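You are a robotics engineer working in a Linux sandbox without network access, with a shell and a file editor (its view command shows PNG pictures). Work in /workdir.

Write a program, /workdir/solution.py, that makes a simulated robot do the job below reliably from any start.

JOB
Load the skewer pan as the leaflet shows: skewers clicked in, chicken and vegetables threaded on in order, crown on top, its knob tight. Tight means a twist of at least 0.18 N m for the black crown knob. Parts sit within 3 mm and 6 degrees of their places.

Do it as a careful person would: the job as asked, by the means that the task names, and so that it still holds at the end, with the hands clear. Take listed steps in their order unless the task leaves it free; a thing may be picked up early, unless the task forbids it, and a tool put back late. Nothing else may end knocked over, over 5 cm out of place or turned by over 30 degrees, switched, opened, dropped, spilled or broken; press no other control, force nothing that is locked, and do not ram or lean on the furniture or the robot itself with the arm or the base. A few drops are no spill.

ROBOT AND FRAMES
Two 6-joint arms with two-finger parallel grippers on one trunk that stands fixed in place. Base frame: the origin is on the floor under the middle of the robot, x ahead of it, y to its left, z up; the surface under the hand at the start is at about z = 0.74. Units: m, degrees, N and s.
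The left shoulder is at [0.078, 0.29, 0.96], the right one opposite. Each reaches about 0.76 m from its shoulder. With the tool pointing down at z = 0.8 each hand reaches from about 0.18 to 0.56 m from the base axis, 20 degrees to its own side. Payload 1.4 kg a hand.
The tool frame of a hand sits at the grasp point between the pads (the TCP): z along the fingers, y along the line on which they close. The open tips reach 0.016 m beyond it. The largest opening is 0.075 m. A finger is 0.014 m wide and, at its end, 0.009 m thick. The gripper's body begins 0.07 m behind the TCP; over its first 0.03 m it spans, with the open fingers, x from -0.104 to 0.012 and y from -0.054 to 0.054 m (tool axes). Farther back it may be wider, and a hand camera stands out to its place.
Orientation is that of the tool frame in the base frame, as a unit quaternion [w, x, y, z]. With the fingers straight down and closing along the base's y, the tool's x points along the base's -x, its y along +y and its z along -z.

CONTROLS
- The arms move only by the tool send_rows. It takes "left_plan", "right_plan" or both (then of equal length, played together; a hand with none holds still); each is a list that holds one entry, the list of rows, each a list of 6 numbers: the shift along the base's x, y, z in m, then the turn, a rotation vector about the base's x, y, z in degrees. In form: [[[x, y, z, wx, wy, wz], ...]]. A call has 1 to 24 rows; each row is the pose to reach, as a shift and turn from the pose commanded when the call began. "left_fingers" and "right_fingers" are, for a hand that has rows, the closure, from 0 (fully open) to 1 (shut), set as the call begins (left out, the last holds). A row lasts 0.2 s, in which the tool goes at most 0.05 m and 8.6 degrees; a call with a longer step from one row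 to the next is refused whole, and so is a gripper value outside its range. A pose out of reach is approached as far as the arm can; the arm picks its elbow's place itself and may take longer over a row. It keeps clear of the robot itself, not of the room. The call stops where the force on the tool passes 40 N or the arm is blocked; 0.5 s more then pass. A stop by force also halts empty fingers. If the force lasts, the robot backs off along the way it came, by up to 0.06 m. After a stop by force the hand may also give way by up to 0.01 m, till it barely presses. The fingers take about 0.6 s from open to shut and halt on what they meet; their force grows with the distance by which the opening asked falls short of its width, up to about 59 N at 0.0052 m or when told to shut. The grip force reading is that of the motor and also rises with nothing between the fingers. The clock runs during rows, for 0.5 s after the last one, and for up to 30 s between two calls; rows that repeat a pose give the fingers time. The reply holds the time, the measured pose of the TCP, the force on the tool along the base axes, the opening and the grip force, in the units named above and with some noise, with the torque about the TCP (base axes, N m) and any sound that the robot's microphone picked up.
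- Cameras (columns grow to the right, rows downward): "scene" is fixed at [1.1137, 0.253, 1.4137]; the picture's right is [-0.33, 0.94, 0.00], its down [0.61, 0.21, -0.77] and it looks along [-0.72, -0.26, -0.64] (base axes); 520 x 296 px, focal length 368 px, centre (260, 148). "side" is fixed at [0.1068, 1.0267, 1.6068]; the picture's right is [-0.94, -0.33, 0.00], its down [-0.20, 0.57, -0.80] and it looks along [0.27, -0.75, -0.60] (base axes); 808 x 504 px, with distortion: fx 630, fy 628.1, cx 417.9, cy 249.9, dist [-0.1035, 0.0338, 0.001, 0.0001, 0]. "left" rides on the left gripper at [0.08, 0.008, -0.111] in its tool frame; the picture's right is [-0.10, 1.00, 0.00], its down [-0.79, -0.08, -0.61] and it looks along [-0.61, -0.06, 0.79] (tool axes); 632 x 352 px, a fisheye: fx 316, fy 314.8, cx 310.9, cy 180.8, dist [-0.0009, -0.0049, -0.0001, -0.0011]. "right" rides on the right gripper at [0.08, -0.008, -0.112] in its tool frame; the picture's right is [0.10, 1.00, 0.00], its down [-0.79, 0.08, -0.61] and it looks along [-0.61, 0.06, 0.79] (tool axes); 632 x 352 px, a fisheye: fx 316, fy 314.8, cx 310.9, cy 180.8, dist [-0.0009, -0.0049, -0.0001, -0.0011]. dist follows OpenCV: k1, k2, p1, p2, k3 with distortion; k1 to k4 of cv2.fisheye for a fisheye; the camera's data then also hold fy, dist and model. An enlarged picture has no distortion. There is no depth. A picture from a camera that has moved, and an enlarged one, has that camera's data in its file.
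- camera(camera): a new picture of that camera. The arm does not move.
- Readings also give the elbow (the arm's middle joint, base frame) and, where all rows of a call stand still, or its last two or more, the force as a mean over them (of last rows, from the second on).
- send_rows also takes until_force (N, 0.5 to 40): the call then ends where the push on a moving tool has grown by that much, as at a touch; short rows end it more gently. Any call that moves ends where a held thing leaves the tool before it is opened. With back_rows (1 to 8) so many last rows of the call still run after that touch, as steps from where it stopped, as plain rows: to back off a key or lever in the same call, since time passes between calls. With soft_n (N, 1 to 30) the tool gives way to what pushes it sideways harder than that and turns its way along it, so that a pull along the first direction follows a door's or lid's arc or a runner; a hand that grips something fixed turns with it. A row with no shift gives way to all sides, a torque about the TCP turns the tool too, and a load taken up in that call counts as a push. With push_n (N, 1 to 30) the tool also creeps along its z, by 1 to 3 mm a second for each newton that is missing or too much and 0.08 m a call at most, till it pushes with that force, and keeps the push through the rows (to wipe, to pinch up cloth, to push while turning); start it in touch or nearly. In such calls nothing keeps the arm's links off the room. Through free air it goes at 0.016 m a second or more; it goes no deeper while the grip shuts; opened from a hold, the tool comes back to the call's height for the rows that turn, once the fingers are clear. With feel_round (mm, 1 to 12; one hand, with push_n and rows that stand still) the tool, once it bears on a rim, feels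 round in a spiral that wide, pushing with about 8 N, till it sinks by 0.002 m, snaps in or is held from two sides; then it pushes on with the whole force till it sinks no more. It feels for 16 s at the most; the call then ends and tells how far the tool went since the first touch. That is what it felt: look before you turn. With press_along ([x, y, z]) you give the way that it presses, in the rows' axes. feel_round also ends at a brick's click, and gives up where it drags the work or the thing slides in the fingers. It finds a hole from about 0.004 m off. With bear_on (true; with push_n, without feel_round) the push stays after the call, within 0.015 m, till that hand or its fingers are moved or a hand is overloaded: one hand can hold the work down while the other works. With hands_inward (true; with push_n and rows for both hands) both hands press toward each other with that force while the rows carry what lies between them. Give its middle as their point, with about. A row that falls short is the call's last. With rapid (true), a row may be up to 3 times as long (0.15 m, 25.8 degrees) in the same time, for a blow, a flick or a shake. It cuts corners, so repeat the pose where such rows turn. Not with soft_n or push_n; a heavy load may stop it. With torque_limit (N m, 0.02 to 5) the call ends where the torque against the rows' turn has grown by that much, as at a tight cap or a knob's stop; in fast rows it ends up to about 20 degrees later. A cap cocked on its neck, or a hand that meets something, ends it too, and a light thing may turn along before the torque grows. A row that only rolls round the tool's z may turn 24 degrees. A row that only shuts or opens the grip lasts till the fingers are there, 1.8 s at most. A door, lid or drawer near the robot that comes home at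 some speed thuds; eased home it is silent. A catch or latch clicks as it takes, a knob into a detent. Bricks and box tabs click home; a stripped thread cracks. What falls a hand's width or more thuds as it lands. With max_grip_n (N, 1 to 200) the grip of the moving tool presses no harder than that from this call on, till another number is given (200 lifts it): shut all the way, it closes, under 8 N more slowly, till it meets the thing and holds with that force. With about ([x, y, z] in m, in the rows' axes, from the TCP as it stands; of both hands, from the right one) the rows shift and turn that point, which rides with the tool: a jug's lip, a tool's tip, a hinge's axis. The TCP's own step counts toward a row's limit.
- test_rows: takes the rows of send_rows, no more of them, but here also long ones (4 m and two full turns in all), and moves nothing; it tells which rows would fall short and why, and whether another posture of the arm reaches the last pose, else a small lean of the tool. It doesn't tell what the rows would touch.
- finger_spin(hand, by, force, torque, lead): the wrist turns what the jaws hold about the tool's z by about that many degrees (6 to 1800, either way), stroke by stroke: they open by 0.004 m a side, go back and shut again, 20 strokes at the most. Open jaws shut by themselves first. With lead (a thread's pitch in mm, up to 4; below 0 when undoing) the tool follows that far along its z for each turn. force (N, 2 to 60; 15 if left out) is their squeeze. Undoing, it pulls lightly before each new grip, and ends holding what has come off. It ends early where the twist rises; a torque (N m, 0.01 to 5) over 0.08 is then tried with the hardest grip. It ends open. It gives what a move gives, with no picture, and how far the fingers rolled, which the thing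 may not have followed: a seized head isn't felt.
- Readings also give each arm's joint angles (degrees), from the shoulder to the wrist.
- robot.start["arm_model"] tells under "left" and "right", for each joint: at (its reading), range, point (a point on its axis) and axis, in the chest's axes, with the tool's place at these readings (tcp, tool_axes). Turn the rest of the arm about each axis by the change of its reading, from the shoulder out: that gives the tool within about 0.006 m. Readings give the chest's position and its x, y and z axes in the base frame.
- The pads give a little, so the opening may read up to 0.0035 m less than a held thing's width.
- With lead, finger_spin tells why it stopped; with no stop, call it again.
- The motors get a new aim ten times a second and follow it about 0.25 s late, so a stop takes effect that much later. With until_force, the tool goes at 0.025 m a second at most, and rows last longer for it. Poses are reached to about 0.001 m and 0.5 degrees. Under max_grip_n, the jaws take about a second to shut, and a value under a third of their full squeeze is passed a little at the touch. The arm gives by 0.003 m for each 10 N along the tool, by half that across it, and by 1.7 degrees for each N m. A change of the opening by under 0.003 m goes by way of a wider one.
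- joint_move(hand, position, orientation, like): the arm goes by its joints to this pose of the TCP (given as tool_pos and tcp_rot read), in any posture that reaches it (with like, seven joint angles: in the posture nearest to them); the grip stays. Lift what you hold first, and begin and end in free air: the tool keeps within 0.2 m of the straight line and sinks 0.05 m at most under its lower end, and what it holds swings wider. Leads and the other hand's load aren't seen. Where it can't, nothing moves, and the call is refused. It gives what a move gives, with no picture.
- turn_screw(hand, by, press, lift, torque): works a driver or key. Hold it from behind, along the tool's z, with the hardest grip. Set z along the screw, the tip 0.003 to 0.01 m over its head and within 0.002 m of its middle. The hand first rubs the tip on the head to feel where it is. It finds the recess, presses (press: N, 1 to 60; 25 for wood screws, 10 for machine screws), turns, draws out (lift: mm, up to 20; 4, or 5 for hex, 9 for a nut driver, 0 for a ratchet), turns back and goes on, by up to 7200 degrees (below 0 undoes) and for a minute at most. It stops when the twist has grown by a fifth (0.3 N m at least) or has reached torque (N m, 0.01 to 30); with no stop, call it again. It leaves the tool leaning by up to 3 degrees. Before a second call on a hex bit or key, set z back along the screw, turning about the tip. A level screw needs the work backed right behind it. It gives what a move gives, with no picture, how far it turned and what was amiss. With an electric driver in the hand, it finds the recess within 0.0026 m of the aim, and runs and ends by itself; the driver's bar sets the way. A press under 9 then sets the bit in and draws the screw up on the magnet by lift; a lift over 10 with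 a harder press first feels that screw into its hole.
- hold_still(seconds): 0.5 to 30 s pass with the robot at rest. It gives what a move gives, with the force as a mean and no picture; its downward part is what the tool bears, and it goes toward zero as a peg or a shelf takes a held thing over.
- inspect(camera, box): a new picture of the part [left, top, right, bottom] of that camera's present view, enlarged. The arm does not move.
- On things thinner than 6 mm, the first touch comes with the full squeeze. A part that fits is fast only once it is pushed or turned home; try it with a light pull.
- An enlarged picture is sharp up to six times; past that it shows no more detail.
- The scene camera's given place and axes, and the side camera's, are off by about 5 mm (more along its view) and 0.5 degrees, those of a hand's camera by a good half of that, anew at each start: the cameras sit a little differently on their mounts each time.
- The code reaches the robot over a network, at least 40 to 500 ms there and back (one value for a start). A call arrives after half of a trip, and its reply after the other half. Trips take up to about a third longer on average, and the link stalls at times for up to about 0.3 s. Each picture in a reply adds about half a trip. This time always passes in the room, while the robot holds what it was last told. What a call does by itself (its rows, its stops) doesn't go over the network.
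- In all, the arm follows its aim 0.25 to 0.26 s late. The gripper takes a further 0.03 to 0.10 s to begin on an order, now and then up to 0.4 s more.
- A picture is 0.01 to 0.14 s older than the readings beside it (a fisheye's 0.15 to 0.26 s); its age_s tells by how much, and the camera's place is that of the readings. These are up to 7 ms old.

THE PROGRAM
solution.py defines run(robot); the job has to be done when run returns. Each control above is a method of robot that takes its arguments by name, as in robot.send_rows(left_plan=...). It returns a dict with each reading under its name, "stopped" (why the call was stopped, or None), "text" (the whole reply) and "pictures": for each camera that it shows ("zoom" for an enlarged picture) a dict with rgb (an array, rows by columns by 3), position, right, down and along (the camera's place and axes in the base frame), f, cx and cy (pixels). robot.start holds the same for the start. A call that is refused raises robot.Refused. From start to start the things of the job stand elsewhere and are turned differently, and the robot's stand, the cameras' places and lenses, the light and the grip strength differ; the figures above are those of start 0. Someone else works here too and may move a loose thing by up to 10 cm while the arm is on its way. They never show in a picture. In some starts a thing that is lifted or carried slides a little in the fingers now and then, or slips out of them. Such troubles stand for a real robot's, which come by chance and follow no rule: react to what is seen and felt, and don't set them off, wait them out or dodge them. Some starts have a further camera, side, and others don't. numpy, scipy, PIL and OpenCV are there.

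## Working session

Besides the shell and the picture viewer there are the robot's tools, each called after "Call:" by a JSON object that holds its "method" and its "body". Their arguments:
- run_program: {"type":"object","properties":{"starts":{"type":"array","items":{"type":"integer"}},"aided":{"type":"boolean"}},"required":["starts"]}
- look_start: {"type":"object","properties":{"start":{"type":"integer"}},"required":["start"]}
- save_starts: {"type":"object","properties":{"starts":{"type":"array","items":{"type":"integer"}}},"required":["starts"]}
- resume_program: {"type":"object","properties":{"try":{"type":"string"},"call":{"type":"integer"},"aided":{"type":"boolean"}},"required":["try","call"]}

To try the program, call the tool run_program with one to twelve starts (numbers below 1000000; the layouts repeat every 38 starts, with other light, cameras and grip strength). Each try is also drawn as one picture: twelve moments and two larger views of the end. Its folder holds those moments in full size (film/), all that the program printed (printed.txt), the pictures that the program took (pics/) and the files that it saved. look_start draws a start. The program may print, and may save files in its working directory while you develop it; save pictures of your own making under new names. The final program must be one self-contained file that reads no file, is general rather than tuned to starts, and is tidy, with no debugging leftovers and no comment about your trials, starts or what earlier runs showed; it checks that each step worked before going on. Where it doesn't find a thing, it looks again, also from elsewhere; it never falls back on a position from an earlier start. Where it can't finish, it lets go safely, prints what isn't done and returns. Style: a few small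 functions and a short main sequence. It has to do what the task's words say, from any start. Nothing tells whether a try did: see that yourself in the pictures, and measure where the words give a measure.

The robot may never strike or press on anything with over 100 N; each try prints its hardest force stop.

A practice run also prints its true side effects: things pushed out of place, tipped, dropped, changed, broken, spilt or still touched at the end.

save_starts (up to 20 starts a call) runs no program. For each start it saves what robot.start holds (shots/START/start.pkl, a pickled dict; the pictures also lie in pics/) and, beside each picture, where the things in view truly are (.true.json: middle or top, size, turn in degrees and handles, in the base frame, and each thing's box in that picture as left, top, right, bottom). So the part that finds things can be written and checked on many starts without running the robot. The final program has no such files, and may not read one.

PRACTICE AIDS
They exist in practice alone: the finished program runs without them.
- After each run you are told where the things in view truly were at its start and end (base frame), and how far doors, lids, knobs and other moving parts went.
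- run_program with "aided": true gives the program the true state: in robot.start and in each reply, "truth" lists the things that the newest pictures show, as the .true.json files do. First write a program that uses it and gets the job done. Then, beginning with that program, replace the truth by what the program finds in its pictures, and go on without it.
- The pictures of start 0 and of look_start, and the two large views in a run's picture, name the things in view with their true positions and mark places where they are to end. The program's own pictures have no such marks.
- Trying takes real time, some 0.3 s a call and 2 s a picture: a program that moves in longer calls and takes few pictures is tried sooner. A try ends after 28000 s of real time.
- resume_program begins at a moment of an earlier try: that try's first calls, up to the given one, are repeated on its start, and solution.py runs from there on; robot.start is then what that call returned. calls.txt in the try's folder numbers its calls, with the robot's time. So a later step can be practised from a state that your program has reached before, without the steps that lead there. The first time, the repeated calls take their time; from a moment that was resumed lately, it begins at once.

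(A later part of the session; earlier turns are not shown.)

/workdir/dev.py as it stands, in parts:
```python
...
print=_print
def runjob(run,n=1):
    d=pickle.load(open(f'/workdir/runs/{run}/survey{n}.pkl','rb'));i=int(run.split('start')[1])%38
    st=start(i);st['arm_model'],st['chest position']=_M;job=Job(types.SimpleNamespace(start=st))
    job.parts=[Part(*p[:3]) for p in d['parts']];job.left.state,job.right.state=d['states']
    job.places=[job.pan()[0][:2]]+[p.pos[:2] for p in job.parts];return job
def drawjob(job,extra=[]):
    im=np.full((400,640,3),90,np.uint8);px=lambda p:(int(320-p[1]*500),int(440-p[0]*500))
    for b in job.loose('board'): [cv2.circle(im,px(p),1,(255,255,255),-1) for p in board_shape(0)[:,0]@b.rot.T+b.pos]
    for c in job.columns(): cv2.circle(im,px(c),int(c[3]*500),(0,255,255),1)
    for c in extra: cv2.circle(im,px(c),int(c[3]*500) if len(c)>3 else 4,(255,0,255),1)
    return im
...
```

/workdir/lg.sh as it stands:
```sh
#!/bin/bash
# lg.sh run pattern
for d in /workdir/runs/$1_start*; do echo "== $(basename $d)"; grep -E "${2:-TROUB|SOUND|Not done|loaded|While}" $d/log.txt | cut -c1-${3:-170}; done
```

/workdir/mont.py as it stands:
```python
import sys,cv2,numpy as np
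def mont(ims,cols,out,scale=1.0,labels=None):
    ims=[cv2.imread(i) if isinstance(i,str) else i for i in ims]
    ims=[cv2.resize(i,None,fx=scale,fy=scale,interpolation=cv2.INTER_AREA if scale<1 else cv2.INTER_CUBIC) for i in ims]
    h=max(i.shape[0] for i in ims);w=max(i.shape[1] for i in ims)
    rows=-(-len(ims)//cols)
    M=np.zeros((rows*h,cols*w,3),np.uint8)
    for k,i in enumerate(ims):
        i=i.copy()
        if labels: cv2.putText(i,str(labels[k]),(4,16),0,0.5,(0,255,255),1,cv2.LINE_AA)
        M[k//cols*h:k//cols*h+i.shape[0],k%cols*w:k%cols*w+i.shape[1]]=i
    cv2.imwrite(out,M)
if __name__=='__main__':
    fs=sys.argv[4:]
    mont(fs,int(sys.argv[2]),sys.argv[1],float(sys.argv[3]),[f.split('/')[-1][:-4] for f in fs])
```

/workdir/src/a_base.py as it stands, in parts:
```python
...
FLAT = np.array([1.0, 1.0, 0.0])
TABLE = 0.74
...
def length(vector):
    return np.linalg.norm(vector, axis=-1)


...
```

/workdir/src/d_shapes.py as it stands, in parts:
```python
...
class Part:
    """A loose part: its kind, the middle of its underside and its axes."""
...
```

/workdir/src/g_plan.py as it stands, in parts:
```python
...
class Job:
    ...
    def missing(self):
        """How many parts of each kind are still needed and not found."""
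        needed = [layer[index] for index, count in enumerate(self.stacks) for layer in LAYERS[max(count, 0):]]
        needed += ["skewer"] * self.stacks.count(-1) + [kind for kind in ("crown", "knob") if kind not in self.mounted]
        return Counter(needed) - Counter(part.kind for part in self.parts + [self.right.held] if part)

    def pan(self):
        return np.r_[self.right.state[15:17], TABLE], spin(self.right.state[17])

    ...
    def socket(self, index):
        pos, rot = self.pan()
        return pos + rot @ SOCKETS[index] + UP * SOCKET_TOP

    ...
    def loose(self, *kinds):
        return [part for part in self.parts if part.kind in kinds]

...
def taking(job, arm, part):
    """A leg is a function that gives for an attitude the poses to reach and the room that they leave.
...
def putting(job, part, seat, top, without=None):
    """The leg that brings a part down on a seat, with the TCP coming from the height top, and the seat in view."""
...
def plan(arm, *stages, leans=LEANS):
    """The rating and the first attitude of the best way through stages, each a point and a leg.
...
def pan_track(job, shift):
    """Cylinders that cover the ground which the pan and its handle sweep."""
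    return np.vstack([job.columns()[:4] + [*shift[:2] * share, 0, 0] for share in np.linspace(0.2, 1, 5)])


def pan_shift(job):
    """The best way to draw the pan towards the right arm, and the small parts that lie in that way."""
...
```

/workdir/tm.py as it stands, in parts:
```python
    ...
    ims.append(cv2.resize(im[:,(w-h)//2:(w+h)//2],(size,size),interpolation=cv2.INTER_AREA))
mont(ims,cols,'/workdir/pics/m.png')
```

Call:
{"method": "run_program", "body": {"starts": [0,2,14,15,16,17,18,19,20,21,22,23], "aided": true}}

```text
start 0: the program ran to its end; ended at 1914 s after 923 calls; force stops 0; side effects: none; picture: runs/033_start0/film.png
truly, at the start (base frame, m): skewer pan middle [0.551, -0.165, 0.821], turned -97.0 degrees; squash round middle [0.5, 0.166, 0.761], turned -84.0 degrees; chicken chunk middle [0.444, 0.419, 0.751], turned -33.0 degrees; courgette round middle [0.292, 0.334, 0.757], turned 111.0 degrees; carrot round middle [0.559, 0.088, 0.751], turned -105.0 degrees; courgette round middle [0.441, 0.076, 0.761], turned 95.0 degrees; chicken chunk middle [0.634, 0.079, 0.751], turned 67.0 degrees; courgette round middle [0.299, 0.163, 0.758], turned 1.0 degrees; squash round middle [0.385, 0.182, 0.761], turned -118.0 degrees; carrot round middle [0.511, 0.236, 0.761], turned -61.0 degrees; chicken chunk middle [0.479, 0.359, 0.761], turned -90.0 degrees; carrot round middle [0.28, 0.022, 0.751], turned 40.0 degrees; squash round middle [0.355, 0.007, 0.751], turned -80.0 degrees; three-armed crown middle [0.347, -0.294, 0.749], turned -76.0 degrees; steel skewer middle [0.325, -0.064, 0.823], turned -72.0 degrees; steel skewer middle [0.339, -0.107, 0.823], turned -72.0 degrees
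truly, at the end (base frame, m): skewer pan middle [0.492, -0.202, 0.821], turned -97.0 degrees; squash round middle [0.459, -0.219, 0.85], turned -143.0 degrees; chicken chunk middle [0.46, -0.218, 0.806], turned -125.0 degrees; courgette round middle [0.558, -0.176, 0.828], turned 105.0 degrees; carrot round middle [0.459, -0.219, 0.828], turned -152.0 degrees; courgette round middle [0.459, -0.219, 0.784], turned 79.0 degrees; chicken chunk middle [0.558, -0.176, 0.85], turned -40.0 degrees; courgette round middle [0.472, -0.112, 0.806], turned -20.0 degrees; squash round middle [0.557, -0.176, 0.784], turned -159.0 degrees; carrot round middle [0.471, -0.112, 0.85], turned -148.0 degrees; chicken chunk middle [0.471, -0.112, 0.784], turned -67.0 degrees; carrot round middle [0.558, -0.176, 0.806], turned -77.0 degrees; squash round middle [0.472, -0.112, 0.828], turned -102.0 degrees; three-armed crown middle [0.511, -0.171, 0.884], turned -97.0 degrees; steel skewer middle [0.472, -0.112, 0.823], turned -121.0 degrees; steel skewer middle [0.459, -0.219, 0.823], turned -141.0 degrees

start 2: the program ran to its end; ended at 2023 s after 1045 calls; force stops 0; side effects: none; picture: runs/033_start2/film.png
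truly, at the start (base frame, m): skewer pan middle [0.429, -0.15, 0.821], turned -84.0 degrees; squash round middle [0.485, 0.053, 0.751], turned 70.0 degrees; chicken chunk middle [0.222, 0.208, 0.761], turned 168.0 degrees; courgette round middle [0.175, 0.269, 0.751], turned 175.0 degrees; carrot round middle [0.312, 0.118, 0.761], turned 144.0 degrees; courgette round middle [0.394, 0.346, 0.761], turned 59.0 degrees; chicken chunk middle [0.384, 0.419, 0.751], turned -163.0 degrees; courgette round middle [0.313, 0.283, 0.761], turned -6.0 degrees; squash round middle [0.528, 0.239, 0.751], turned 20.0 degrees; carrot round middle [0.472, 0.17, 0.751], turned -179.0 degrees; chicken chunk middle [0.231, 0.412, 0.751], turned 20.0 degrees; carrot round middle [0.231, 0.126, 0.761], turned 166.0 degrees; squash round middle [0.401, 0.099, 0.761], turned 95.0 degrees; three-armed crown middle [0.215, -0.227, 0.749], turned 65.0 degrees; steel skewer middle [0.257, 0.005, 0.823], turned -87.0 degrees; steel skewer middle [0.259, -0.04, 0.823], turned -87.0 degrees
truly, at the end (base frame, m): skewer pan middle [0.429, -0.15, 0.821], turned -84.0 degrees; squash round middle [0.389, -0.066, 0.828], turned 141.0 degrees; chicken chunk middle [0.401, -0.173, 0.806], turned 126.0 degrees; courgette round middle [0.487, -0.11, 0.828], turned 115.0 degrees; carrot round middle [0.488, -0.11, 0.806], turned 110.0 degrees; courgette round middle [0.4, -0.173, 0.784], turned 23.0 degrees; chicken chunk middle [0.389, -0.066, 0.784], turned 162.0 degrees; courgette round middle [0.39, -0.066, 0.806], turned -11.0 degrees; squash round middle [0.399, -0.173, 0.85], turned -24.0 degrees; carrot round middle [0.4, -0.173, 0.828], turned 169.0 degrees; chicken chunk middle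 [0.487, -0.11, 0.85], turned -111.0 degrees; carrot round middle [0.389, -0.066, 0.85], turned -84.0 degrees; squash round middle [0.488, -0.11, 0.784], turned 85.0 degrees; three-armed crown middle [0.419, -0.131, 0.884], turned 156.0 degrees; steel skewer middle [0.39, -0.066, 0.823], turned -125.0 degrees; steel skewer middle [0.4, -0.173, 0.823], turned -150.0 degrees

start 14: the program ran to its end; ended at 2432 s after 1102 calls; force stops 0; side effects: none; picture: runs/033_start14/film.png
truly, at the start (base frame, m): skewer pan middle [0.479, -0.029, 0.821], turned -91.0 degrees; squash round middle [0.236, 0.162, 0.756], turned 15.0 degrees; chicken chunk middle [0.363, 0.357, 0.761], turned -138.0 degrees; courgette round middle [0.248, 0.503, 0.751], turned 168.0 degrees; carrot round middle [0.243, 0.257, 0.756], turned -136.0 degrees; courgette round middle [0.352, 0.27, 0.761], turned -144.0 degrees; chicken chunk middle [0.349, 0.176, 0.761], turned -170.0 degrees; courgette round middle [0.419, 0.145, 0.761], turned -1.0 degrees; squash round middle [0.623, 0.259, 0.751], turned 102.0 degrees; carrot round middle [0.434, 0.512, 0.751], turned 70.0 degrees; chicken chunk middle [0.557, 0.449, 0.751], turned -72.0 degrees; carrot round middle [0.286, 0.331, 0.761], turned 157.0 degrees; squash round middle [0.532, 0.173, 0.751], turned 160.0 degrees; three-armed crown middle [0.271, -0.176, 0.749], turned 58.0 degrees; steel skewer middle [0.307, 0.052, 0.823], turned -126.0 degrees; steel skewer middle [0.281, 0.016, 0.823], turned -126.0 degrees
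truly, at the end (base frame, m): skewer pan middle [0.425, -0.07, 0.821], turned -85.0 degrees; squash round middle [0.396, -0.093, 0.85], turned 4.0 degrees; chicken chunk middle [0.397, -0.093, 0.806], turned 167.0 degrees; courgette round middle [0.485, -0.032, 0.828], turned 69.0 degrees; carrot round middle [0.396, -0.093, 0.828], turned -169.0 degrees; courgette round middle [0.388, 0.014, 0.806], turned -88.0 degrees; chicken chunk middle [0.387, 0.014, 0.784], turned -95.0 degrees; courgette round middle [0.396, -0.093, 0.784], turned -23.0 degrees; squash round middle [0.387, 0.013, 0.828], turned 158.0 degrees; carrot round middle [0.484, -0.031, 0.806], turned -4.0 degrees; chicken chunk middle [0.483, -0.031, 0.85], turned -94.0 degrees; carrot round middle [0.386, 0.015, 0.85], turned 156.0 degrees; squash round middle [0.484, -0.031, 0.784], turned -165.0 degrees; three-armed crown middle [0.413, -0.024, 0.884], turned 35.0 degrees; steel skewer middle [0.484, -0.031, 0.823], turned -149.0 degrees; steel skewer middle [0.387, 0.014, 0.823], turned -137.0 degrees

start 15: the program ran to its end; ended at 1228 s after 679 calls; force stops 0; side effects: none; picture: runs/033_start15/film.png
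truly, at the start (base frame, m): skewer pan middle [0.679, 0.0, 0.821], turned -45.0 degrees; squash round middle [0.462, 0.039, 0.756], turned 67.0 degrees; chicken chunk middle [0.365, 0.228, 0.761], turned -121.0 degrees; courgette round middle [0.315, 0.322, 0.761], turned -157.0 degrees; carrot round middle [0.342, -0.024, 0.751], turned -27.0 degrees; courgette round middle [0.319, 0.076, 0.761], turned 77.0 degrees; chicken chunk middle [0.243, 0.093, 0.751], turned 53.0 degrees; courgette round middle [0.432, -0.05, 0.751], turned 5.0 degrees; squash round middle [0.543, 0.237, 0.751], turned -10.0 degrees; carrot round middle [0.479, 0.391, 0.751], turned 112.0 degrees; chicken chunk middle [0.14, 0.224, 0.751], turned 48.0 degrees; carrot round middle [0.203, 0.288, 0.751], turned -147.0 degrees; squash round middle [0.457, 0.192, 0.761], turned 30.0 degrees; three-armed crown middle [0.676, -0.257, 0.749], turned -52.0 degrees; steel skewer middle [0.521, -0.077, 0.823], turned -39.0 degrees; steel skewer middle [0.557, -0.105, 0.823], turned -39.0 degrees
truly, at the end (base frame, m): skewer pan middle [0.679, 0.0, 0.821], turned -45.0 degrees; squash round middle [0.427, 0.101, 0.761], turned 73.0 degrees; chicken chunk middle [0.365, 0.227, 0.761], turned -121.0 degrees; courgette round middle [0.316, 0.322, 0.761], turned -157.0 degrees; carrot round middle [0.342, -0.024, 0.751], turned -27.0 degrees; courgette round middle [0.319, 0.075, 0.761], turned 76.0 degrees; chicken chunk middle [0.243, 0.093, 0.751], turned 53.0 degrees; courgette round middle [0.39, 0.04, 0.761], turned -19.0 degrees; squash round middle [0.543, 0.237, 0.751], turned -10.0 degrees; carrot round middle [0.479, 0.391, 0.751], turned 112.0 degrees; chicken chunk middle [0.14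, 0.224, 0.751], turned 48.0 degrees; carrot round middle [0.203, 0.288, 0.751], turned -147.0 degrees; squash round middle [0.457, 0.192, 0.761], turned 30.0 degrees; three-armed crown middle [0.676, -0.257, 0.749], turned -52.0 degrees; steel skewer middle [0.521, -0.077, 0.823], turned -39.0 degrees; steel skewer middle [0.557, -0.105, 0.823], turned -39.0 degrees

start 16: the program ran to its end; ended at 1768 s after 1028 calls; force stops 0; side effects: none; picture: runs/033_start16/film.png
truly, at the start (base frame, m): skewer pan middle [0.503, -0.204, 0.821], turned -77.0 degrees; squash round middle [0.273, -0.035, 0.751], turned -61.0 degrees; chicken chunk middle [0.239, 0.37, 0.751], turned -80.0 degrees; courgette round middle [0.631, 0.199, 0.751], turned 17.0 degrees; carrot round middle [0.307, 0.366, 0.751], turned -41.0 degrees; courgette round middle [0.513, 0.218, 0.751], turned 57.0 degrees; chicken chunk middle [0.376, 0.353, 0.751], turned 116.0 degrees; courgette round middle [0.287, 0.271, 0.761], turned -49.0 degrees; squash round middle [0.399, 0.267, 0.761], turned 142.0 degrees; carrot round middle [0.461, 0.137, 0.761], turned -88.0 degrees; chicken chunk middle [0.468, 0.289, 0.761], turned -167.0 degrees; carrot round middle [0.222, 0.155, 0.751], turned 50.0 degrees; squash round middle [0.478, 0.028, 0.761], turned -71.0 degrees; three-armed crown middle [0.275, -0.346, 0.749], turned -93.0 degrees; steel skewer middle [0.247, -0.108, 0.823], turned -85.0 degrees; steel skewer middle [0.251, -0.153, 0.823], turned -85.0 degrees
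truly, at the end (base frame, m): skewer pan middle [0.503, -0.204, 0.821], turned -77.0 degrees; squash round middle [0.555, -0.157, 0.784], turned -145.0 degrees; chicken chunk middle [0.555, -0.157, 0.85], turned 162.0 degrees; courgette round middle [0.453, -0.126, 0.806], turned -78.0 degrees; carrot round middle [0.477, -0.231, 0.828], turned -100.0 degrees; courgette round middle [0.555, -0.157, 0.828], turned 3.0 degrees; chicken chunk middle [0.477, -0.23, 0.806], turned 137.0 degrees; courgette round middle [0.477, -0.23, 0.784], turned -121.0 degrees; squash round middle [0.477, -0.23, 0.85], turned 127.0 degrees; carrot round middle [0.556, -0.157, 0.806], turned -107.0 degrees; chicken chunk middle [0.453, -0.126, 0.784], turned 4.0 degrees; carrot round middle [0.452, -0.126, 0.85], turned -8.0 degrees; squash round middle [0.453, -0.126, 0.828], turned -124.0 degrees; three-armed crown middle [0.485, -0.161, 0.884], turned 43.0 degrees; steel skewer middle [0.555, -0.157, 0.823], turned -151.0 degrees; steel skewer middle [0.453, -0.126, 0.823], turned -111.0 degrees

start 17: the program ran to its end; ended at 617 s after 400 calls; force stops 0; side effects: none; picture: runs/033_start17/film.png
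truly, at the start (base frame, m): skewer pan middle [0.574, -0.285, 0.821], turned -89.0 degrees; squash round middle [0.481, 0.102, 0.761], turned 63.0 degrees; chicken chunk middle [0.337, 0.251, 0.751], turned 134.0 degrees; courgette round middle [0.515, -0.019, 0.761], turned -38.0 degrees; carrot round middle [0.652, -0.06, 0.751], turned -33.0 degrees; courgette round middle [0.386, -0.141, 0.751], turned 121.0 degrees; chicken chunk middle [0.636, 0.018, 0.751], turned -17.0 degrees; courgette round middle [0.406, 0.041, 0.761], turned -7.0 degrees; squash round middle [0.317, 0.009, 0.751], turned -41.0 degrees; carrot round middle [0.649, 0.124, 0.751], turned -30.0 degrees; chicken chunk middle [0.425, 0.24, 0.751], turned 81.0 degrees; carrot round middle [0.451, -0.034, 0.761], turned 171.0 degrees; squash round middle [0.526, 0.266, 0.751], turned 37.0 degrees; three-armed crown middle [0.401, -0.421, 0.749], turned -88.0 degrees; steel skewer middle [0.425, -0.216, 0.823], turned -93.0 degrees; steel skewer middle [0.422, -0.261, 0.823], turned -93.0 degrees
truly, at the end (base frame, m): skewer pan middle [0.574, -0.285, 0.821], turned -89.0 degrees; squash round middle [0.481, 0.102, 0.761], turned 63.0 degrees; chicken chunk middle [0.337, 0.251, 0.751], turned 134.0 degrees; courgette round middle [0.515, -0.019, 0.761], turned -38.0 degrees; carrot round middle [0.652, -0.06, 0.751], turned -33.0 degrees; courgette round middle [0.386, -0.141, 0.751], turned 121.0 degrees; chicken chunk middle [0.636, 0.018, 0.751], turned -17.0 degrees; courgette round middle [0.406, 0.041, 0.761], turned -7.0 degrees; squash round middle [0.317, 0.009, 0.751], turned -41.0 degrees; carrot round middle [0.649, 0.124, 0.751], turned -30.0 degrees; chicken chunk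 middle [0.425, 0.24, 0.751], turned 81.0 degrees; carrot round middle [0.451, -0.034, 0.761], turned 171.0 degrees; squash round middle [0.526, 0.266, 0.751], turned 37.0 degrees; three-armed crown middle [0.401, -0.421, 0.749], turned -88.0 degrees; steel skewer middle [0.425, -0.216, 0.823], turned -93.0 degrees; steel skewer middle [0.422, -0.261, 0.823], turned -93.0 degrees

start 18: the program ran to its end; ended at 1613 s after 867 calls; force stops 0; side effects: none; picture: runs/033_start18/film.png
truly, at the start (base frame, m): skewer pan middle [0.558, -0.188, 0.821], turned -96.0 degrees; squash round middle [0.353, -0.031, 0.751], turned 3.0 degrees; chicken chunk middle [0.605, 0.273, 0.751], turned -128.0 degrees; courgette round middle [0.551, 0.183, 0.757], turned -4.0 degrees; carrot round middle [0.667, 0.038, 0.751], turned 177.0 degrees; courgette round middle [0.259, -0.019, 0.751], turned 130.0 degrees; chicken chunk middle [0.433, 0.243, 0.761], turned -30.0 degrees; courgette round middle [0.423, 0.366, 0.751], turned -159.0 degrees; squash round middle [0.399, 0.047, 0.761], turned 142.0 degrees; carrot round middle [0.359, 0.186, 0.761], turned 61.0 degrees; chicken chunk middle [0.268, 0.354, 0.751], turned -93.0 degrees; carrot round middle [0.513, 0.311, 0.761], turned -19.0 degrees; squash round middle [0.284, 0.238, 0.751], turned 40.0 degrees; three-armed crown middle [0.296, -0.317, 0.749], turned 23.0 degrees; steel skewer middle [0.354, -0.106, 0.823], turned -92.0 degrees; steel skewer middle [0.352, -0.151, 0.823], turned -92.0 degrees
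truly, at the end (base frame, m): skewer pan middle [0.494, -0.199, 0.821], turned -102.0 degrees; squash round middle [0.482, -0.108, 0.828], turned -15.0 degrees; chicken chunk middle [0.483, -0.108, 0.784], turned -133.0 degrees; courgette round middle [0.482, -0.108, 0.806], turned 13.0 degrees; carrot round middle [0.482, -0.108, 0.85], turned -151.0 degrees; courgette round middle [0.459, -0.213, 0.784], turned 102.0 degrees; chicken chunk middle [0.459, -0.212, 0.806], turned -63.0 degrees; courgette round middle [0.561, -0.18, 0.828], turned 58.0 degrees; squash round middle [0.561, -0.18, 0.784], turned 106.0 degrees; carrot round middle [0.563, -0.18, 0.806], turned 18.0 degrees; chicken chunk middle [0.562, -0.179, 0.85], turned -118.0 degrees; carrot round middle [0.459, -0.213, 0.828], turned -75.0 degrees; squash round middle [0.459, -0.212, 0.85], turned -10.0 degrees; three-armed crown middle [0.491, -0.177, 0.884], turned 137.0 degrees; steel skewer middle [0.562, -0.18, 0.823], turned -171.0 degrees; steel skewer middle [0.482, -0.107, 0.823], turned -140.0 degrees

start 19: the program ran to its end; ended at 1702 s after 1005 calls; force stops 0; side effects: none; picture: runs/033_start19/film.png
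truly, at the start (base frame, m): skewer pan middle [0.543, -0.161, 0.821], turned -74.0 degrees; squash round middle [0.634, 0.207, 0.751], turned -147.0 degrees; chicken chunk middle [0.36, 0.425, 0.751], turned -67.0 degrees; courgette round middle [0.315, 0.16, 0.761], turned 14.0 degrees; carrot round middle [0.399, 0.375, 0.757], turned -168.0 degrees; courgette round middle [0.41, 0.15, 0.761], turned -72.0 degrees; chicken chunk middle [0.301, 0.009, 0.751], turned 173.0 degrees; courgette round middle [0.533, 0.322, 0.761], turned 113.0 degrees; squash round middle [0.611, 0.08, 0.751], turned 171.0 degrees; carrot round middle [0.297, 0.341, 0.757], turned -103.0 degrees; chicken chunk middle [0.48, 0.033, 0.751], turned -87.0 degrees; carrot round middle [0.372, 0.026, 0.751], turned 136.0 degrees; squash round middle [0.486, 0.146, 0.761], turned 126.0 degrees; three-armed crown middle [0.316, -0.282, 0.749], turned 101.0 degrees; steel skewer middle [0.33, -0.055, 0.823], turned -96.0 degrees; steel skewer middle [0.325, -0.1, 0.823], turned -96.0 degrees
truly, at the end (base frame, m): skewer pan middle [0.492, -0.16, 0.821], turned -75.0 degrees; squash round middle [0.634, 0.207, 0.751], turned -147.0 degrees; chicken chunk middle [0.36, 0.425, 0.751], turned -67.0 degrees; courgette round middle [0.026, 0.174, 0.057], turned 3.0 degrees; carrot round middle [0.4, 0.377, 0.757], turned -166.0 degrees; courgette round middle [0.467, -0.188, 0.784], turned -94.0 degrees; chicken chunk middle [0.439, -0.084, 0.784], turned 119.0 degrees; courgette round middle [0.44, -0.084, 0.806], turned 13.0 degrees; squash round middle [0.611, 0.08, 0.751], turned 171.0 degrees; carrot round middle [0.297, 0.341, 0.756], turned -103.0 degrees; chicken chunk middle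 [0.467, -0.188, 0.806], turned -39.0 degrees; carrot round middle [0.542, -0.111, 0.806], turned 112.0 degrees; squash round middle [0.543, -0.111, 0.784], turned 128.0 degrees; three-armed crown middle [0.316, -0.282, 0.749], turned 101.0 degrees; steel skewer middle [0.439, -0.084, 0.823], turned -108.0 degrees; steel skewer middle [0.543, -0.111, 0.823], turned -142.0 degrees

start 20: the program ran to its end; ended at 1628 s after 783 calls; force stops 0; side effects: none; picture: runs/033_start20/film.png
truly, at the start (base frame, m): skewer pan middle [0.413, -0.183, 0.821], turned -90.0 degrees; squash round middle [0.328, 0.062, 0.761], turned -108.0 degrees; chicken chunk middle [0.223, 0.375, 0.751], turned 93.0 degrees; courgette round middle [0.228, 0.126, 0.761], turned -118.0 degrees; carrot round middle [0.57, 0.378, 0.751], turned 81.0 degrees; courgette round middle [0.312, -0.012, 0.751], turned -3.0 degrees; chicken chunk middle [0.173, 0.255, 0.751], turned -84.0 degrees; courgette round middle [0.498, 0.05, 0.751], turned 80.0 degrees; squash round middle [0.322, 0.222, 0.761], turned 18.0 degrees; carrot round middle [0.194, -0.061, 0.751], turned -75.0 degrees; chicken chunk middle [0.248, 0.308, 0.761], turned 28.0 degrees; carrot round middle [0.377, 0.325, 0.757], turned 9.0 degrees; squash round middle [0.523, 0.286, 0.751], turned 19.0 degrees; three-armed crown middle [0.214, -0.327, 0.749], turned 173.0 degrees; steel skewer middle [0.225, -0.12, 0.823], turned -93.0 degrees; steel skewer middle [0.223, -0.164, 0.823], turned -93.0 degrees
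truly, at the end (base frame, m): skewer pan middle [0.413, -0.183, 0.821], turned -90.0 degrees; squash round middle [0.329, 0.062, 0.761], turned -107.0 degrees; chicken chunk middle [0.382, -0.204, 0.806], turned 4.0 degrees; courgette round middle [0.475, -0.15, 0.828], turned 60.0 degrees; carrot round middle [0.474, -0.15, 0.806], turned 33.0 degrees; courgette round middle [0.382, -0.097, 0.806], turned -24.0 degrees; chicken chunk middle [0.173, 0.255, 0.751], turned -84.0 degrees; courgette round middle [0.382, -0.204, 0.784], turned 74.0 degrees; squash round middle [0.475, -0.149, 0.784], turned -25.0 degrees; carrot round middle [0.194, -0.061, 0.751], turned -75.0 degrees; chicken chunk middle [0.382, -0.096, 0.784], turned 89.0 degrees; carrot round middle [0.383, -0.203, 0.828], turned -97.0 degrees; squash round middle [0.382, -0.096, 0.828], turned -67.0 degrees; three-armed crown middle [0.214, -0.327, 0.749], turned 173.0 degrees; steel skewer middle [0.475, -0.15, 0.823], turned -123.0 degrees; steel skewer middle [0.382, -0.096, 0.823], turned -147.0 degrees

start 21: the program ran to its end; ended at 896 s after 469 calls; force stops 0; side effects: none; picture: runs/033_start21/film.png
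truly, at the start (base frame, m): skewer pan middle [0.645, -0.19, 0.821], turned -88.0 degrees; squash round middle [0.735, 0.054, 0.751], turned 11.0 degrees; chicken chunk middle [0.377, 0.285, 0.751], turned -67.0 degrees; courgette round middle [0.727, 0.329, 0.751], turned 177.0 degrees; carrot round middle [0.372, 0.017, 0.751], turned -33.0 degrees; courgette round middle [0.558, 0.227, 0.761], turned 19.0 degrees; chicken chunk middle [0.373, 0.18, 0.751], turned 166.0 degrees; courgette round middle [0.441, -0.043, 0.751], turned -114.0 degrees; squash round middle [0.563, 0.301, 0.761], turned 26.0 degrees; carrot round middle [0.56, 0.064, 0.761], turned 45.0 degrees; chicken chunk middle [0.433, 0.354, 0.751], turned -31.0 degrees; carrot round middle [0.549, 0.125, 0.761], turned 171.0 degrees; squash round middle [0.704, 0.133, 0.751], turned 50.0 degrees; three-armed crown middle [0.445, -0.355, 0.749], turned 159.0 degrees; steel skewer middle [0.466, -0.108, 0.823], turned -86.0 degrees; steel skewer middle [0.469, -0.153, 0.823], turned -86.0 degrees
truly, at the end (base frame, m): skewer pan middle [0.608, -0.28, 0.821], turned -82.0 degrees; squash round middle [0.735, 0.054, 0.751], turned 11.0 degrees; chicken chunk middle [0.377, 0.285, 0.751], turned -67.0 degrees; courgette round middle [0.727, 0.329, 0.751], turned 177.0 degrees; carrot round middle [0.372, 0.017, 0.751], turned -33.0 degrees; courgette round middle [0.558, 0.227, 0.761], turned 19.0 degrees; chicken chunk middle [0.373, 0.18, 0.751], turned 166.0 degrees; courgette round middle [0.441, -0.043, 0.751], turned -114.0 degrees; squash round middle [0.563, 0.301, 0.761], turned 26.0 degrees; carrot round middle [0.56, 0.064, 0.761], turned 45.0 degrees; chicken chunk middle [0.433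, 0.354, 0.751], turned -31.0 degrees; carrot round middle [0.549, 0.125, 0.761], turned 171.0 degrees; squash round middle [0.704, 0.133, 0.751], turned 50.0 degrees; three-armed crown middle [0.445, -0.355, 0.749], turned 159.0 degrees; steel skewer middle [0.466, -0.108, 0.823], turned -86.0 degrees; steel skewer middle [0.469, -0.153, 0.823], turned -86.0 degrees

start 22: the program ran to its end; ended at 2508 s after 1268 calls; force stops 0; side effects: none; picture: runs/033_start22/film.png
truly, at the start (base frame, m): skewer pan middle [0.562, -0.136, 0.821], turned -93.0 degrees; squash round middle [0.429, 0.203, 0.761], turned 86.0 degrees; chicken chunk middle [0.413, 0.284, 0.761], turned -40.0 degrees; courgette round middle [0.346, -0.005, 0.751], turned -76.0 degrees; carrot round middle [0.595, 0.074, 0.751], turned 41.0 degrees; courgette round middle [0.27, 0.191, 0.751], turned -7.0 degrees; chicken chunk middle [0.662, 0.062, 0.751], turned -41.0 degrees; courgette round middle [0.476, 0.417, 0.751], turned -48.0 degrees; squash round middle [0.418, 0.056, 0.758], turned 4.0 degrees; carrot round middle [0.268, 0.26, 0.751], turned -71.0 degrees; chicken chunk middle [0.297, 0.401, 0.751], turned 155.0 degrees; carrot round middle [0.317, 0.332, 0.761], turned -153.0 degrees; squash round middle [0.59, 0.278, 0.751], turned 2.0 degrees; three-armed crown middle [0.333, -0.286, 0.749], turned -92.0 degrees; steel skewer middle [0.337, -0.071, 0.823], turned -98.0 degrees; steel skewer middle [0.331, -0.115, 0.823], turned -98.0 degrees
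truly, at the end (base frame, m): skewer pan middle [0.474, -0.157, 0.821], turned -97.0 degrees; squash round middle [0.54, -0.132, 0.784], turned 8.0 degrees; chicken chunk middle [0.455, -0.067, 0.784], turned -48.0 degrees; courgette round middle [0.441, -0.174, 0.784], turned -87.0 degrees; carrot round middle [0.54, -0.133, 0.806], turned -61.0 degrees; courgette round middle [0.539, -0.132, 0.828], turned -24.0 degrees; chicken chunk middle [0.539, -0.132, 0.85], turned -109.0 degrees; courgette round middle [0.453, -0.067, 0.806], turned 175.0 degrees; squash round middle [0.454, -0.067, 0.828], turned 161.0 degrees; carrot round middle [0.441, -0.173, 0.828], turned -124.0 degrees; chicken chunk middle [0.441, -0.173, 0.806], turned 37.0 degrees; carrot round middle [0.454, -0.067, 0.85], turned 118.0 degrees; squash round middle [0.441, -0.173, 0.85], turned -57.0 degrees; three-armed crown middle [0.493, -0.127, 0.884], turned -97.0 degrees; steel skewer middle [0.454, -0.067, 0.823], turned -121.0 degrees; steel skewer middle [0.441, -0.174, 0.823], turned -157.0 degrees

start 23: the program ran to its end; ended at 1936 s after 998 calls; force stops 0; side effects: none; picture: runs/033_start23/film.png
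truly, at the start (base frame, m): skewer pan middle [0.513, -0.033, 0.821], turned -90.0 degrees; squash round middle [0.293, 0.506, 0.751], turned -156.0 degrees; chicken chunk middle [0.384, 0.402, 0.761], turned 174.0 degrees; courgette round middle [0.589, 0.258, 0.751], turned 120.0 degrees; carrot round middle [0.422, 0.292, 0.761], turned 146.0 degrees; courgette round middle [0.364, 0.115, 0.751], turned 49.0 degrees; chicken chunk middle [0.631, 0.441, 0.751], turned -26.0 degrees; courgette round middle [0.581, 0.161, 0.751], turned -12.0 degrees; squash round middle [0.512, 0.268, 0.761], turned -78.0 degrees; carrot round middle [0.28, 0.103, 0.751], turned 76.0 degrees; chicken chunk middle [0.56, 0.402, 0.751], turned 90.0 degrees; carrot round middle [0.448, 0.521, 0.751], turned 32.0 degrees; squash round middle [0.292, 0.174, 0.756], turned -175.0 degrees; three-armed crown middle [0.315, -0.192, 0.749], turned 73.0 degrees; steel skewer middle [0.315, 0.037, 0.823], turned -62.0 degrees; steel skewer middle [0.337, -0.002, 0.823], turned -62.0 degrees
truly, at the end (base frame, m): skewer pan middle [0.496, -0.142, 0.821], turned -70.0 degrees; squash round middle [0.438, -0.071, 0.828], turned 40.0 degrees; chicken chunk middle [0.438, -0.07, 0.784], turned 78.0 degrees; courgette round middle [0.437, -0.071, 0.806], turned 35.0 degrees; carrot round middle [0.475, -0.171, 0.828], turned 117.0 degrees; courgette round middle [0.474, -0.171, 0.784], turned 44.0 degrees; chicken chunk middle [0.474, -0.171, 0.806], turned -73.0 degrees; courgette round middle [0.544, -0.089, 0.828], turned -70.0 degrees; squash round middle [0.543, -0.089, 0.784], turned -104.0 degrees; carrot round middle [0.543, -0.089, 0.806], turned 24.0 degrees; chicken chunk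 middle [0.543, -0.088, 0.85], turned 59.0 degrees; carrot round middle [0.438, -0.071, 0.85], turned 2.0 degrees; squash round middle [0.474, -0.172, 0.85], turned -101.0 degrees; three-armed crown middle [0.473, -0.1, 0.884], turned 50.0 degrees; steel skewer middle [0.437, -0.07, 0.823], turned -129.0 degrees; steel skewer middle [0.474, -0.171, 0.823], turned -108.0 degrees
```

```bash
cd /workdir; ./lg.sh 033 "TROUB|Not done|loaded|While|thud|pop|crack" 130
```

```text
== 033_start0
The pan is loaded.
== 033_start14
TROUBLE Looking again, as the carrot is not where it was
The pan is loaded.
== 033_start15
TROUBLE Looking again, as the pan is out of reach
TROUBLE Looking again, as the pan is out of reach
TROUBLE Looking again, as the pan is out of reach
TROUBLE Looking again, as the pan is out of reach
TROUBLE Looking again, as the pan is out of reach
Not done: skewer 2, skewer 1, skewer 3, squash on skewer 2, courgette on skewer 1, chicken on skewer 3, carrot on skewer 2, chicke
== 033_start16
TROUBLE Looking again, as the courgette is not where it was
The pan is loaded.
== 033_start17
TROUBLE Looking again, as no skewer is found within reach
TROUBLE Looking again, as no skewer is found within reach
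TROUBLE Looking again, as no skewer is found within reach
TROUBLE Looking again, as no skewer is found within reach
TROUBLE Looking again, as no skewer is found within reach
Not done: skewer 2, skewer 3, skewer 1, squash on skewer 2, chicken on skewer 3, courgette on skewer 1, carrot on skewer 2, courge
== 033_start18
TROUBLE Looking again, as the carrot is not where it was
TROUBLE Looking again, as no knob is found within reach
TROUBLE Looking again, as no knob is found within reach
TROUBLE Looking again, as no knob is found within reach
TROUBLE Looking again, as no knob is found within reach
TROUBLE Looking again, as no knob is found within reach
Not done: knob, tight
== 033_start19
   SOUND 291 ['heard: thud, thud', 'stopped in row 8 (right hand): the held thing left the tool; the commanded pose is now the mea
TROUBLE Looking again, as the right arm was stopped: stopped in row 8 (right hand): the held thing left the tool; the commanded po
TROUBLE Looking again, as no courgette is found within reach
TROUBLE Looking again, as no courgette is found within reach
TROUBLE Looking again, as no courgette is found within reach
TROUBLE Looking again, as no courgette is found within reach
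TROUBLE Looking again, as no courgette is found within reach
Not done: courgette on skewer 2, squash on skewer 3, carrot on skewer 1, chicken on skewer 2, carrot on skewer 3, squash on skewer
== 033_start2
TROUBLE Looking again, as the fingers do not get round the courgette
TROUBLE Looking again, as the fingers do not get round the courgette
The pan is loaded.
== 033_start20
TROUBLE Looking again, as the chicken is not where it was
TROUBLE Looking again, as the fingers do not get round the chicken
TROUBLE Looking again, as the fingers do not get round the chicken
TROUBLE Looking again, as the fingers do not get round the chicken
TROUBLE Looking again, as the pan is lost from sight
Not done: chicken on skewer 2, carrot on skewer 3, squash on skewer 1, crown, knob, tight
== 033_start21
TROUBLE Looking again, as no skewer is found within reach
TROUBLE Looking again, as no skewer is found within reach
TROUBLE Looking again, as no skewer is found within reach
TROUBLE Looking again, as no skewer is found within reach
TROUBLE Looking again, as no skewer is found within reach
Not done: skewer 2, skewer 1, skewer 3, squash on skewer 2, courgette on skewer 1, chicken on skewer 3, carrot on skewer 2, chicke
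== 033_start22
TROUBLE Looking again, as the carrot is not where it was
TROUBLE Looking again, as the chicken is not where it was
TROUBLE Looking again, as no knob is found within reach
TROUBLE Looking again, as no knob is found within reach
TROUBLE Looking again, as the right arm does not reach [ 0.5 -0.1  1.0]
TROUBLE Looking again, as the pan is not found
The pan is loaded.
== 033_start23
TROUBLE Looking again, as no knob is found within reach
The pan is loaded.
```

```bash
cd /workdir && cat > t1.py <<'EOF'
from dev import *
ims=[]
for run,n in ('033_start15',2),('033_start17',1),('033_start21',2):
    job=runjob(run,n);shift,bl=pan_shift(job);im=drawjob(job,pan_track(job,shift))
    for p in job.parts:
        cv2.putText(im,p.kind[:3],(int(320-p.pos[1]*500)-12,int(440-p.pos[0]*500)+4),0,.4,(255,255,255),1)
    ims.append(im[20:,100:620])
    print(run,job.pan()[0],job.missing(),shift,len(bl),length((job.pan()[0]-job.right.base)*FLAT),[round(length((job.socket(i)-job.right.base)*FLAT),3) for i in range(3)])
    a=job.right
    for p in job.loose('skewer'):
        print('  ',p.pos*1000,[(l,round(float(plan(a,(p.pos,taking(job,a,p)),leans=[l])[0]*1000),1)) for l in (0,10,20,30,35,40,45,50)])
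    for i in range(3):
        s=job.socket(i);print('  socket',[(l,round(float(plan(a,(s,putting(job,Part('skewer',s),s,TABLE+.175)),leans=[l])[0]*1000),1)) for l in (0,10,20,30,35,40,45,50)])
mont(ims,3,'pics/m.png')
EOF
python t1.py
```

```text
033_start15 [0.66 0.03 0.74] Counter({'chicken': 1}) [-0.06  0.02 -0.00] 0 0.6836704609528875 [np.float64(0.672), np.float64(0.743), np.float64(0.64)]
   [ 592.83 -128.99  766.25] [(0, 0.5), (10, 0.5), (20, 0.5), (30, 1.1), (35, 1.9), (40, 1.5), (45, 2.6), (50, 3.8)]
   [ 557.39 -101.31  766.23] [(0, 0.5), (10, 0.5), (20, 0.5), (30, 2.3), (35, 2.7), (40, 1.1), (45, 2.6), (50, 2.7)]
   [522.06 -73.70 766.51] [(0, 0.5), (10, 0.5), (20, 2.0), (30, 7.8), (35, 12.4), (40, 11.3), (45, 14.1), (50, 14.1)]
  socket [(0, 0.5), (10, 0.5), (20, 0.5), (30, 0.5), (35, 0.5), (40, 0.5), (45, 0.5), (50, 0.5)]
  socket [(0, 0.5), (10, 0.5), (20, 0.5), (30, 0.5), (35, 0.5), (40, 0.5), (45, 0.5), (50, 0.5)]
  socket [(0, 0.5), (10, 0.5), (20, 0.5), (30, 0.5), (35, 0.5), (40, 0.5), (45, 3.4), (50, 5.0)]
033_start17 [ 0.58 -0.25  0.74] Counter() [0.00 0.00 0.00] 0 0.5179699688871947 [np.float64(0.486), np.float64(0.58), np.float64(0.494)]
   [ 426.47 -217.45  781.83] [(0, 14.1), (10, 13.2), (20, 11.5), (30, 1.7), (35, 1.3), (40, 1.3), (45, 1.9), (50, 0.5)]
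   [ 424.58 -260.89  781.27] [(0, 5.5), (10, 4.0), (20, 4.0), (30, 3.0), (35, 1.8), (40, 1.7), (45, 0.6), (50, 0.5)]
   [ 419.63 -302.49  767.55] [(0, 13.2), (10, 11.0), (20, 1.8), (30, 1.8), (35, 3.3), (40, 6.3), (45, 2.1), (50, 0.5)]
  socket [(0, 0.5), (10, 0.5), (20, 13.3), (30, 13.7), (35, 11.0), (40, 8.1), (45, 4.9), (50, 4.9)]
  socket [(0, 0.5), (10, 0.5), (20, 0.5), (30, 0.5), (35, 0.5), (40, 0.5), (45, 0.5), (50, 0.5)]
  socket [(0, 0.5), (10, 0.5), (20, 9.6), (30, 13.2), (35, 10.6), (40, 8.1), (45, 4.9), (50, 4.9)]
033_start21 [ 0.60 -0.25  0.74] Counter({'knob': 1}) [0.00 0.00 0.00] 0 0.5457051453281909 [np.float64(0.52), np.float64(0.608), np.float64(0.515)]
   [ 468.30 -197.46  768.08] [(0, 12.3), (10, 12.8), (20, 7.3), (30, 5.5), (35, 10.4), (40, 10.6), (45, 13.7), (50, 0.5)]
   [ 465.17 -152.45  767.98] [(0, 1.6), (10, 7.0), (20, 7.6), (30, 2.4), (35, 2.4), (40, 0.9), (45, 2.5), (50, 0.5)]
   [ 462.18 -107.65  768.57] [(0, 0.5), (10, 13.7), (20, 9.7), (30, 3.4), (35, 2.4), (40, 2.4), (45, 2.7), (50, 4.2)]
  socket [(0, 0.5), (10, 0.5), (20, 9.5), (30, 15.0), (35, 11.7), (40, 8.3), (45, 5.0), (50, 5.0)]
  socket [(0, 0.5), (10, 0.5), (20, 0.5), (30, 0.5), (35, 0.5), (40, 0.5), (45, 0.5), (50, 0.5)]
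  socket [(0, 0.5), (10, 0.5), (20, 10.4), (30, 14.5), (35, 11.7), (40, 8.3), (45, 5.0), (50, 5.0)]
```

View /workdir/pics/m.png

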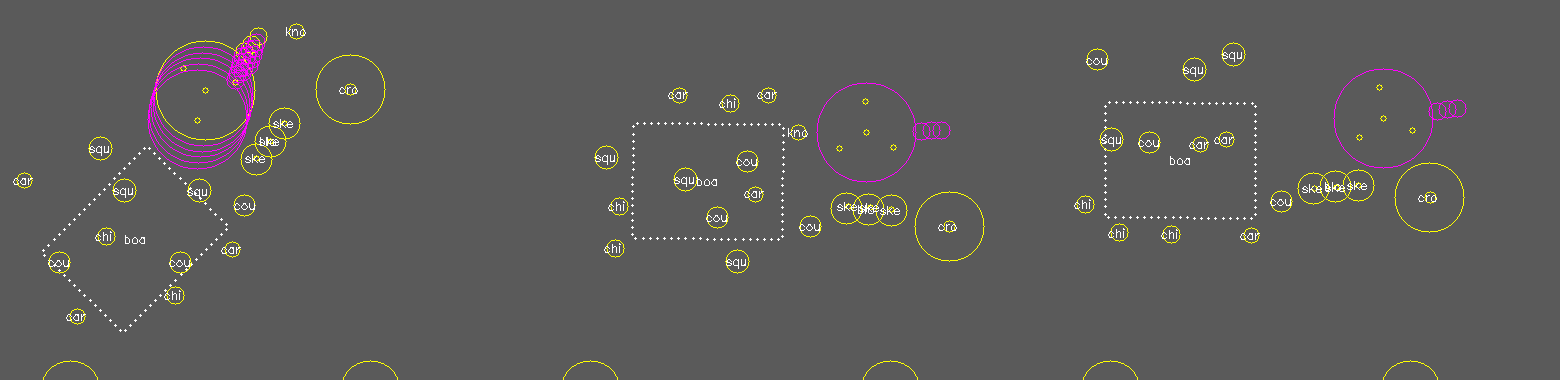

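```bash
cd /workdir && cat ctx.sh; ./ctx.sh 033_start19 1 8 150; for s in 14 16 18 20 22; do echo == $s; ./ctx.sh 033_start$s 1 4 130; done; ./ctx.sh 033_start22 2 4 130
```

```text
#!/bin/bash
# ctx.sh run_start nth-trouble before [width]: log lines before the nth trouble, without search noise
f=/workdir/runs/$1/log.txt
n=$(grep -n "TROUB" $f | sed -n ${2}p | cut -d: -f1)
head -n $n $f | grep -vE "peaks|tint|REACH|out of reach" | tail -n ${3:-20} | cut -c1-${4:-160}
  grasp t 500.2 err [ 1.2  0.6 10.0] [ 0.0 -0.1 -0.1] F [1.0, 0.9, 4.2] gap 0.0677 []
  [218] courgette 0.78 [319.8 164.1 752.6] [ 1.1 -0.1 -0.1]
  [219] face 1.00 [319.5 164.2 752.7] [ 1.0  0.2 -0.1]
  grasp t 502.3 err [ 0.4 -0.5 -0.5] [-0.1  0.0 -0.1] F [1.4, 1.5, 5.3] gap 0.0673 []
  lifted t 505.8 p [321.4 161.5 807.1] F [-0.8, -0.2, -6.0] gap 0.0416 []
plan deliver [(19, -15)]
   SOUND 291 ['heard: thud, thud', 'stopped in row 8 (right hand): the held thing left the tool; the commanded pose is now the measured one']
TROUBLE Looking again, as the right arm was stopped: stopped in row 8 (right hand): the held thing left the tool; the commanded pose is now the measur
== 14
  grasp t 733.8 err [-13.5  -2.6  56.3] [0.4 0.4 0.6] F [-0.5, 0.9, 2.6] gap 0.058 []
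  [258] carrot 0.02 [328.9 185.9 756.6] [  1.6   0.4 -54.6]
  [259] face 0.02 [328.9 185.9 756.6] [  1.8   0.4 -54.6]
TROUBLE Looking again, as the carrot is not where it was
== 16
  grasp t 606.1 err [-7.8 10.3 57.6] [-0.0  0.1  0.3] F [0.4, 1.3, 2.2] gap 0.0684 []
  [264] courgette 0.02 [340.2 101.6 755.1] [  1.3  -0.0 -25.1]
  [265] face 0.00 [340.2 101.6 755.1] [  1.3  -0.0 -25.1]
TROUBLE Looking again, as the courgette is not where it was
== 18
plan pass left [(45, -23)]
  [433] carrot 0.42 [666.3  34.0 749.5] [ 3.7  3.7 -0.1]
  [434] face 0.22 [666.9  33.9 751.4] [2.9 0.0 0.0]
TROUBLE Looking again, as the carrot is not where it was
== 20
  grasp t 1105.4 err [ 57.4 -20.8  69.2] [-0.1 -0.4 -0.1] F [-1.2, -1.4, 3.5] gap 0.0633 []
  [383] chicken 0.45 [167.0 261.6 744.5] [ 0.9  1.4 -0.8]
  [384] face 0.38 [166.0 261.8 744.4] [ 0.2 -1.0 -0.8]
TROUBLE Looking again, as the chicken is not where it was
== 22
plan carrot 14.5 [(20, 66)]
  [217] carrot 0.14 [324.9  39.9 742.9] [ -0.9  -0.9 -22.6]
  [218] face 0.06 [325.0  40.8 743.7] [ -2.1  -1.1 -22.6]
TROUBLE Looking again, as the carrot is not where it was
  grasp t 905.9 err [-2.6  0.1  7.7] [ 0.2  0.3 -0.0] F [0.4, 1.1, 3.3] gap 0.0628 []
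  [362] chicken 0.50 [660.8  69.2 738.8] [-1.5  0.4  0.0]
  [363] face 0.40 [660.9  69.3 739.2] [-2.3 -1.1 -0.0]
TROUBLE Looking again, as the chicken is not where it was
```

```bash
cd /workdir && for s in 18 21 22 23; do echo == $s; grep -o "PARTS [0-9]*\|'knob[^']*'" runs/033_start$s/log.txt | tr '\n' ' '; echo; done; grep "knob" runs/033_start18/log.txt | sed -n 1,22p | cut -c1-130
```

```text
== 18
PARTS 19 'knob 0.92 t0 [ 437.0 -279.0]' PARTS 6 'knob 0.98 t0 [ 438.0 -280.0]' PARTS 3 'knob 0.75 t0 [ 436.0 -279.0]' PARTS 3 'knob 0.83 t0 [ 434.0 -279.0]' PARTS 3 'knob 0.77 t0 [ 436.0 -279.0]' PARTS 3 'knob 0.91 t0 [ 435.0 -280.0]' 
== 21
PARTS 19 'knob 0.70 t0 [ 700.0 -396.0]' PARTS 18 PARTS 19 'knob 0.80 t0 [ 701.0 -396.0]' PARTS 19 'knob 0.80 t0 [ 700.0 -400.0]' PARTS 19 'knob 0.76 t0 [ 703.0 -400.0]' 
== 22
PARTS 19 'knob 0.70 t0 [ 424.0 -239.0]' PARTS 13 'knob 0.83 t0 [ 425.0 -238.0]' PARTS 11 'knob 0.88 t0 [ 424.0 -241.0]' PARTS 3 'knob 0.68 t0 [ 426.0 -244.0]' PARTS 3 'knob 0.87 t0 [ 422.0 -239.0]' PARTS 3 'knob 0.80 t0 [332.0  24.0]' 
== 23
PARTS 19 'knob 0.88 t0 [ 549.0 -241.0]' PARTS 3 'knob 0.93 t0 [ 556.0 -272.0]' 
  peaks knob [([0.44, -0.28], 0.8), ([0.75, -0.18], 0.49), ([0.75, -0.22], 0.4)]
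  [22] knob 0.92 [ 437.0 -278.8  737.9] [ 0.3  0.4 47.6]
  [23] knob 0.35 [ 751.6 -178.8  739.6] [-0.0  0.1 46.7]
PARTS 19 ['knob 0.92 t0 [ 437.0 -279.0]', 'squa 0.86 t2 5', 'carr 0.92 t1 3', 'bloc 0.84 t0 [ 355.0 -152.0]', 'skew 0.93 t0 2', 's
  peaks knob [([0.44, -0.28], 0.55), ([0.76, -0.18], 0.48), ([0.76, -0.22], 0.43)]
  [450] knob 0.98 [ 438.3 -279.8  737.7] [-0.2  0.5 47.2]
  [451] knob 0.35 [ 759.0 -185.7  738.6] [ 0.2  0.2 28.7]
PARTS 6 ['crow 0.82 t0 11', 'knob 0.98 t0 [ 438.0 -280.0]', 'carr 0.93 t2 3', 'bloc 0.95 t0 [ 355.0 -149.0]', 'squa 0.76 t4 13', '
STEP knob 1365.5
TROUBLE Looking again, as no knob is found within reach
  peaks knob [([0.44, -0.28], 0.52), ([0.75, -0.18], 0.49), ([0.75, -0.22], 0.44)]
  [585] knob 0.75 [ 435.8 -279.2  736.9] [ 0.5 -0.4 47.1]
  [586] knob 0.32 [ 752.9 -181.4  740.7] [ 0.1  0.3 43.4]
PARTS 3 ['boar 0.80 t0 [415.0 154.0]', 'knob 0.75 t0 [ 436.0 -279.0]', 'bloc 1.00 t0 [ 352.0 -150.0]']
STEP knob 1423.6
TROUBLE Looking again, as no knob is found within reach
  peaks knob [([0.85, -0.25], 0.73), ([0.75, -0.18], 0.51), ([0.75, -0.22], 0.41)]
  [600] knob 0.14 [ 851.4 -254.0  741.0] [ 0.1 -0.1 42.4]
  [601] knob 0.28 [ 750.5 -179.0  740.9] [ 0.0  0.1 44.5]
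  peaks knob [([0.25, -0.16], 0.37), ([0.21, -0.39], 0.37), ([0.24, -0.11], 0.35)]
  [605] knob 0.19 [ 238.8 -164.5  742.6] [-0.2 -0.2 41.6]
  [606] knob 0.20 [ 208.9 -399.2  743.8] [ 0.1 -0.3 30.2]
```

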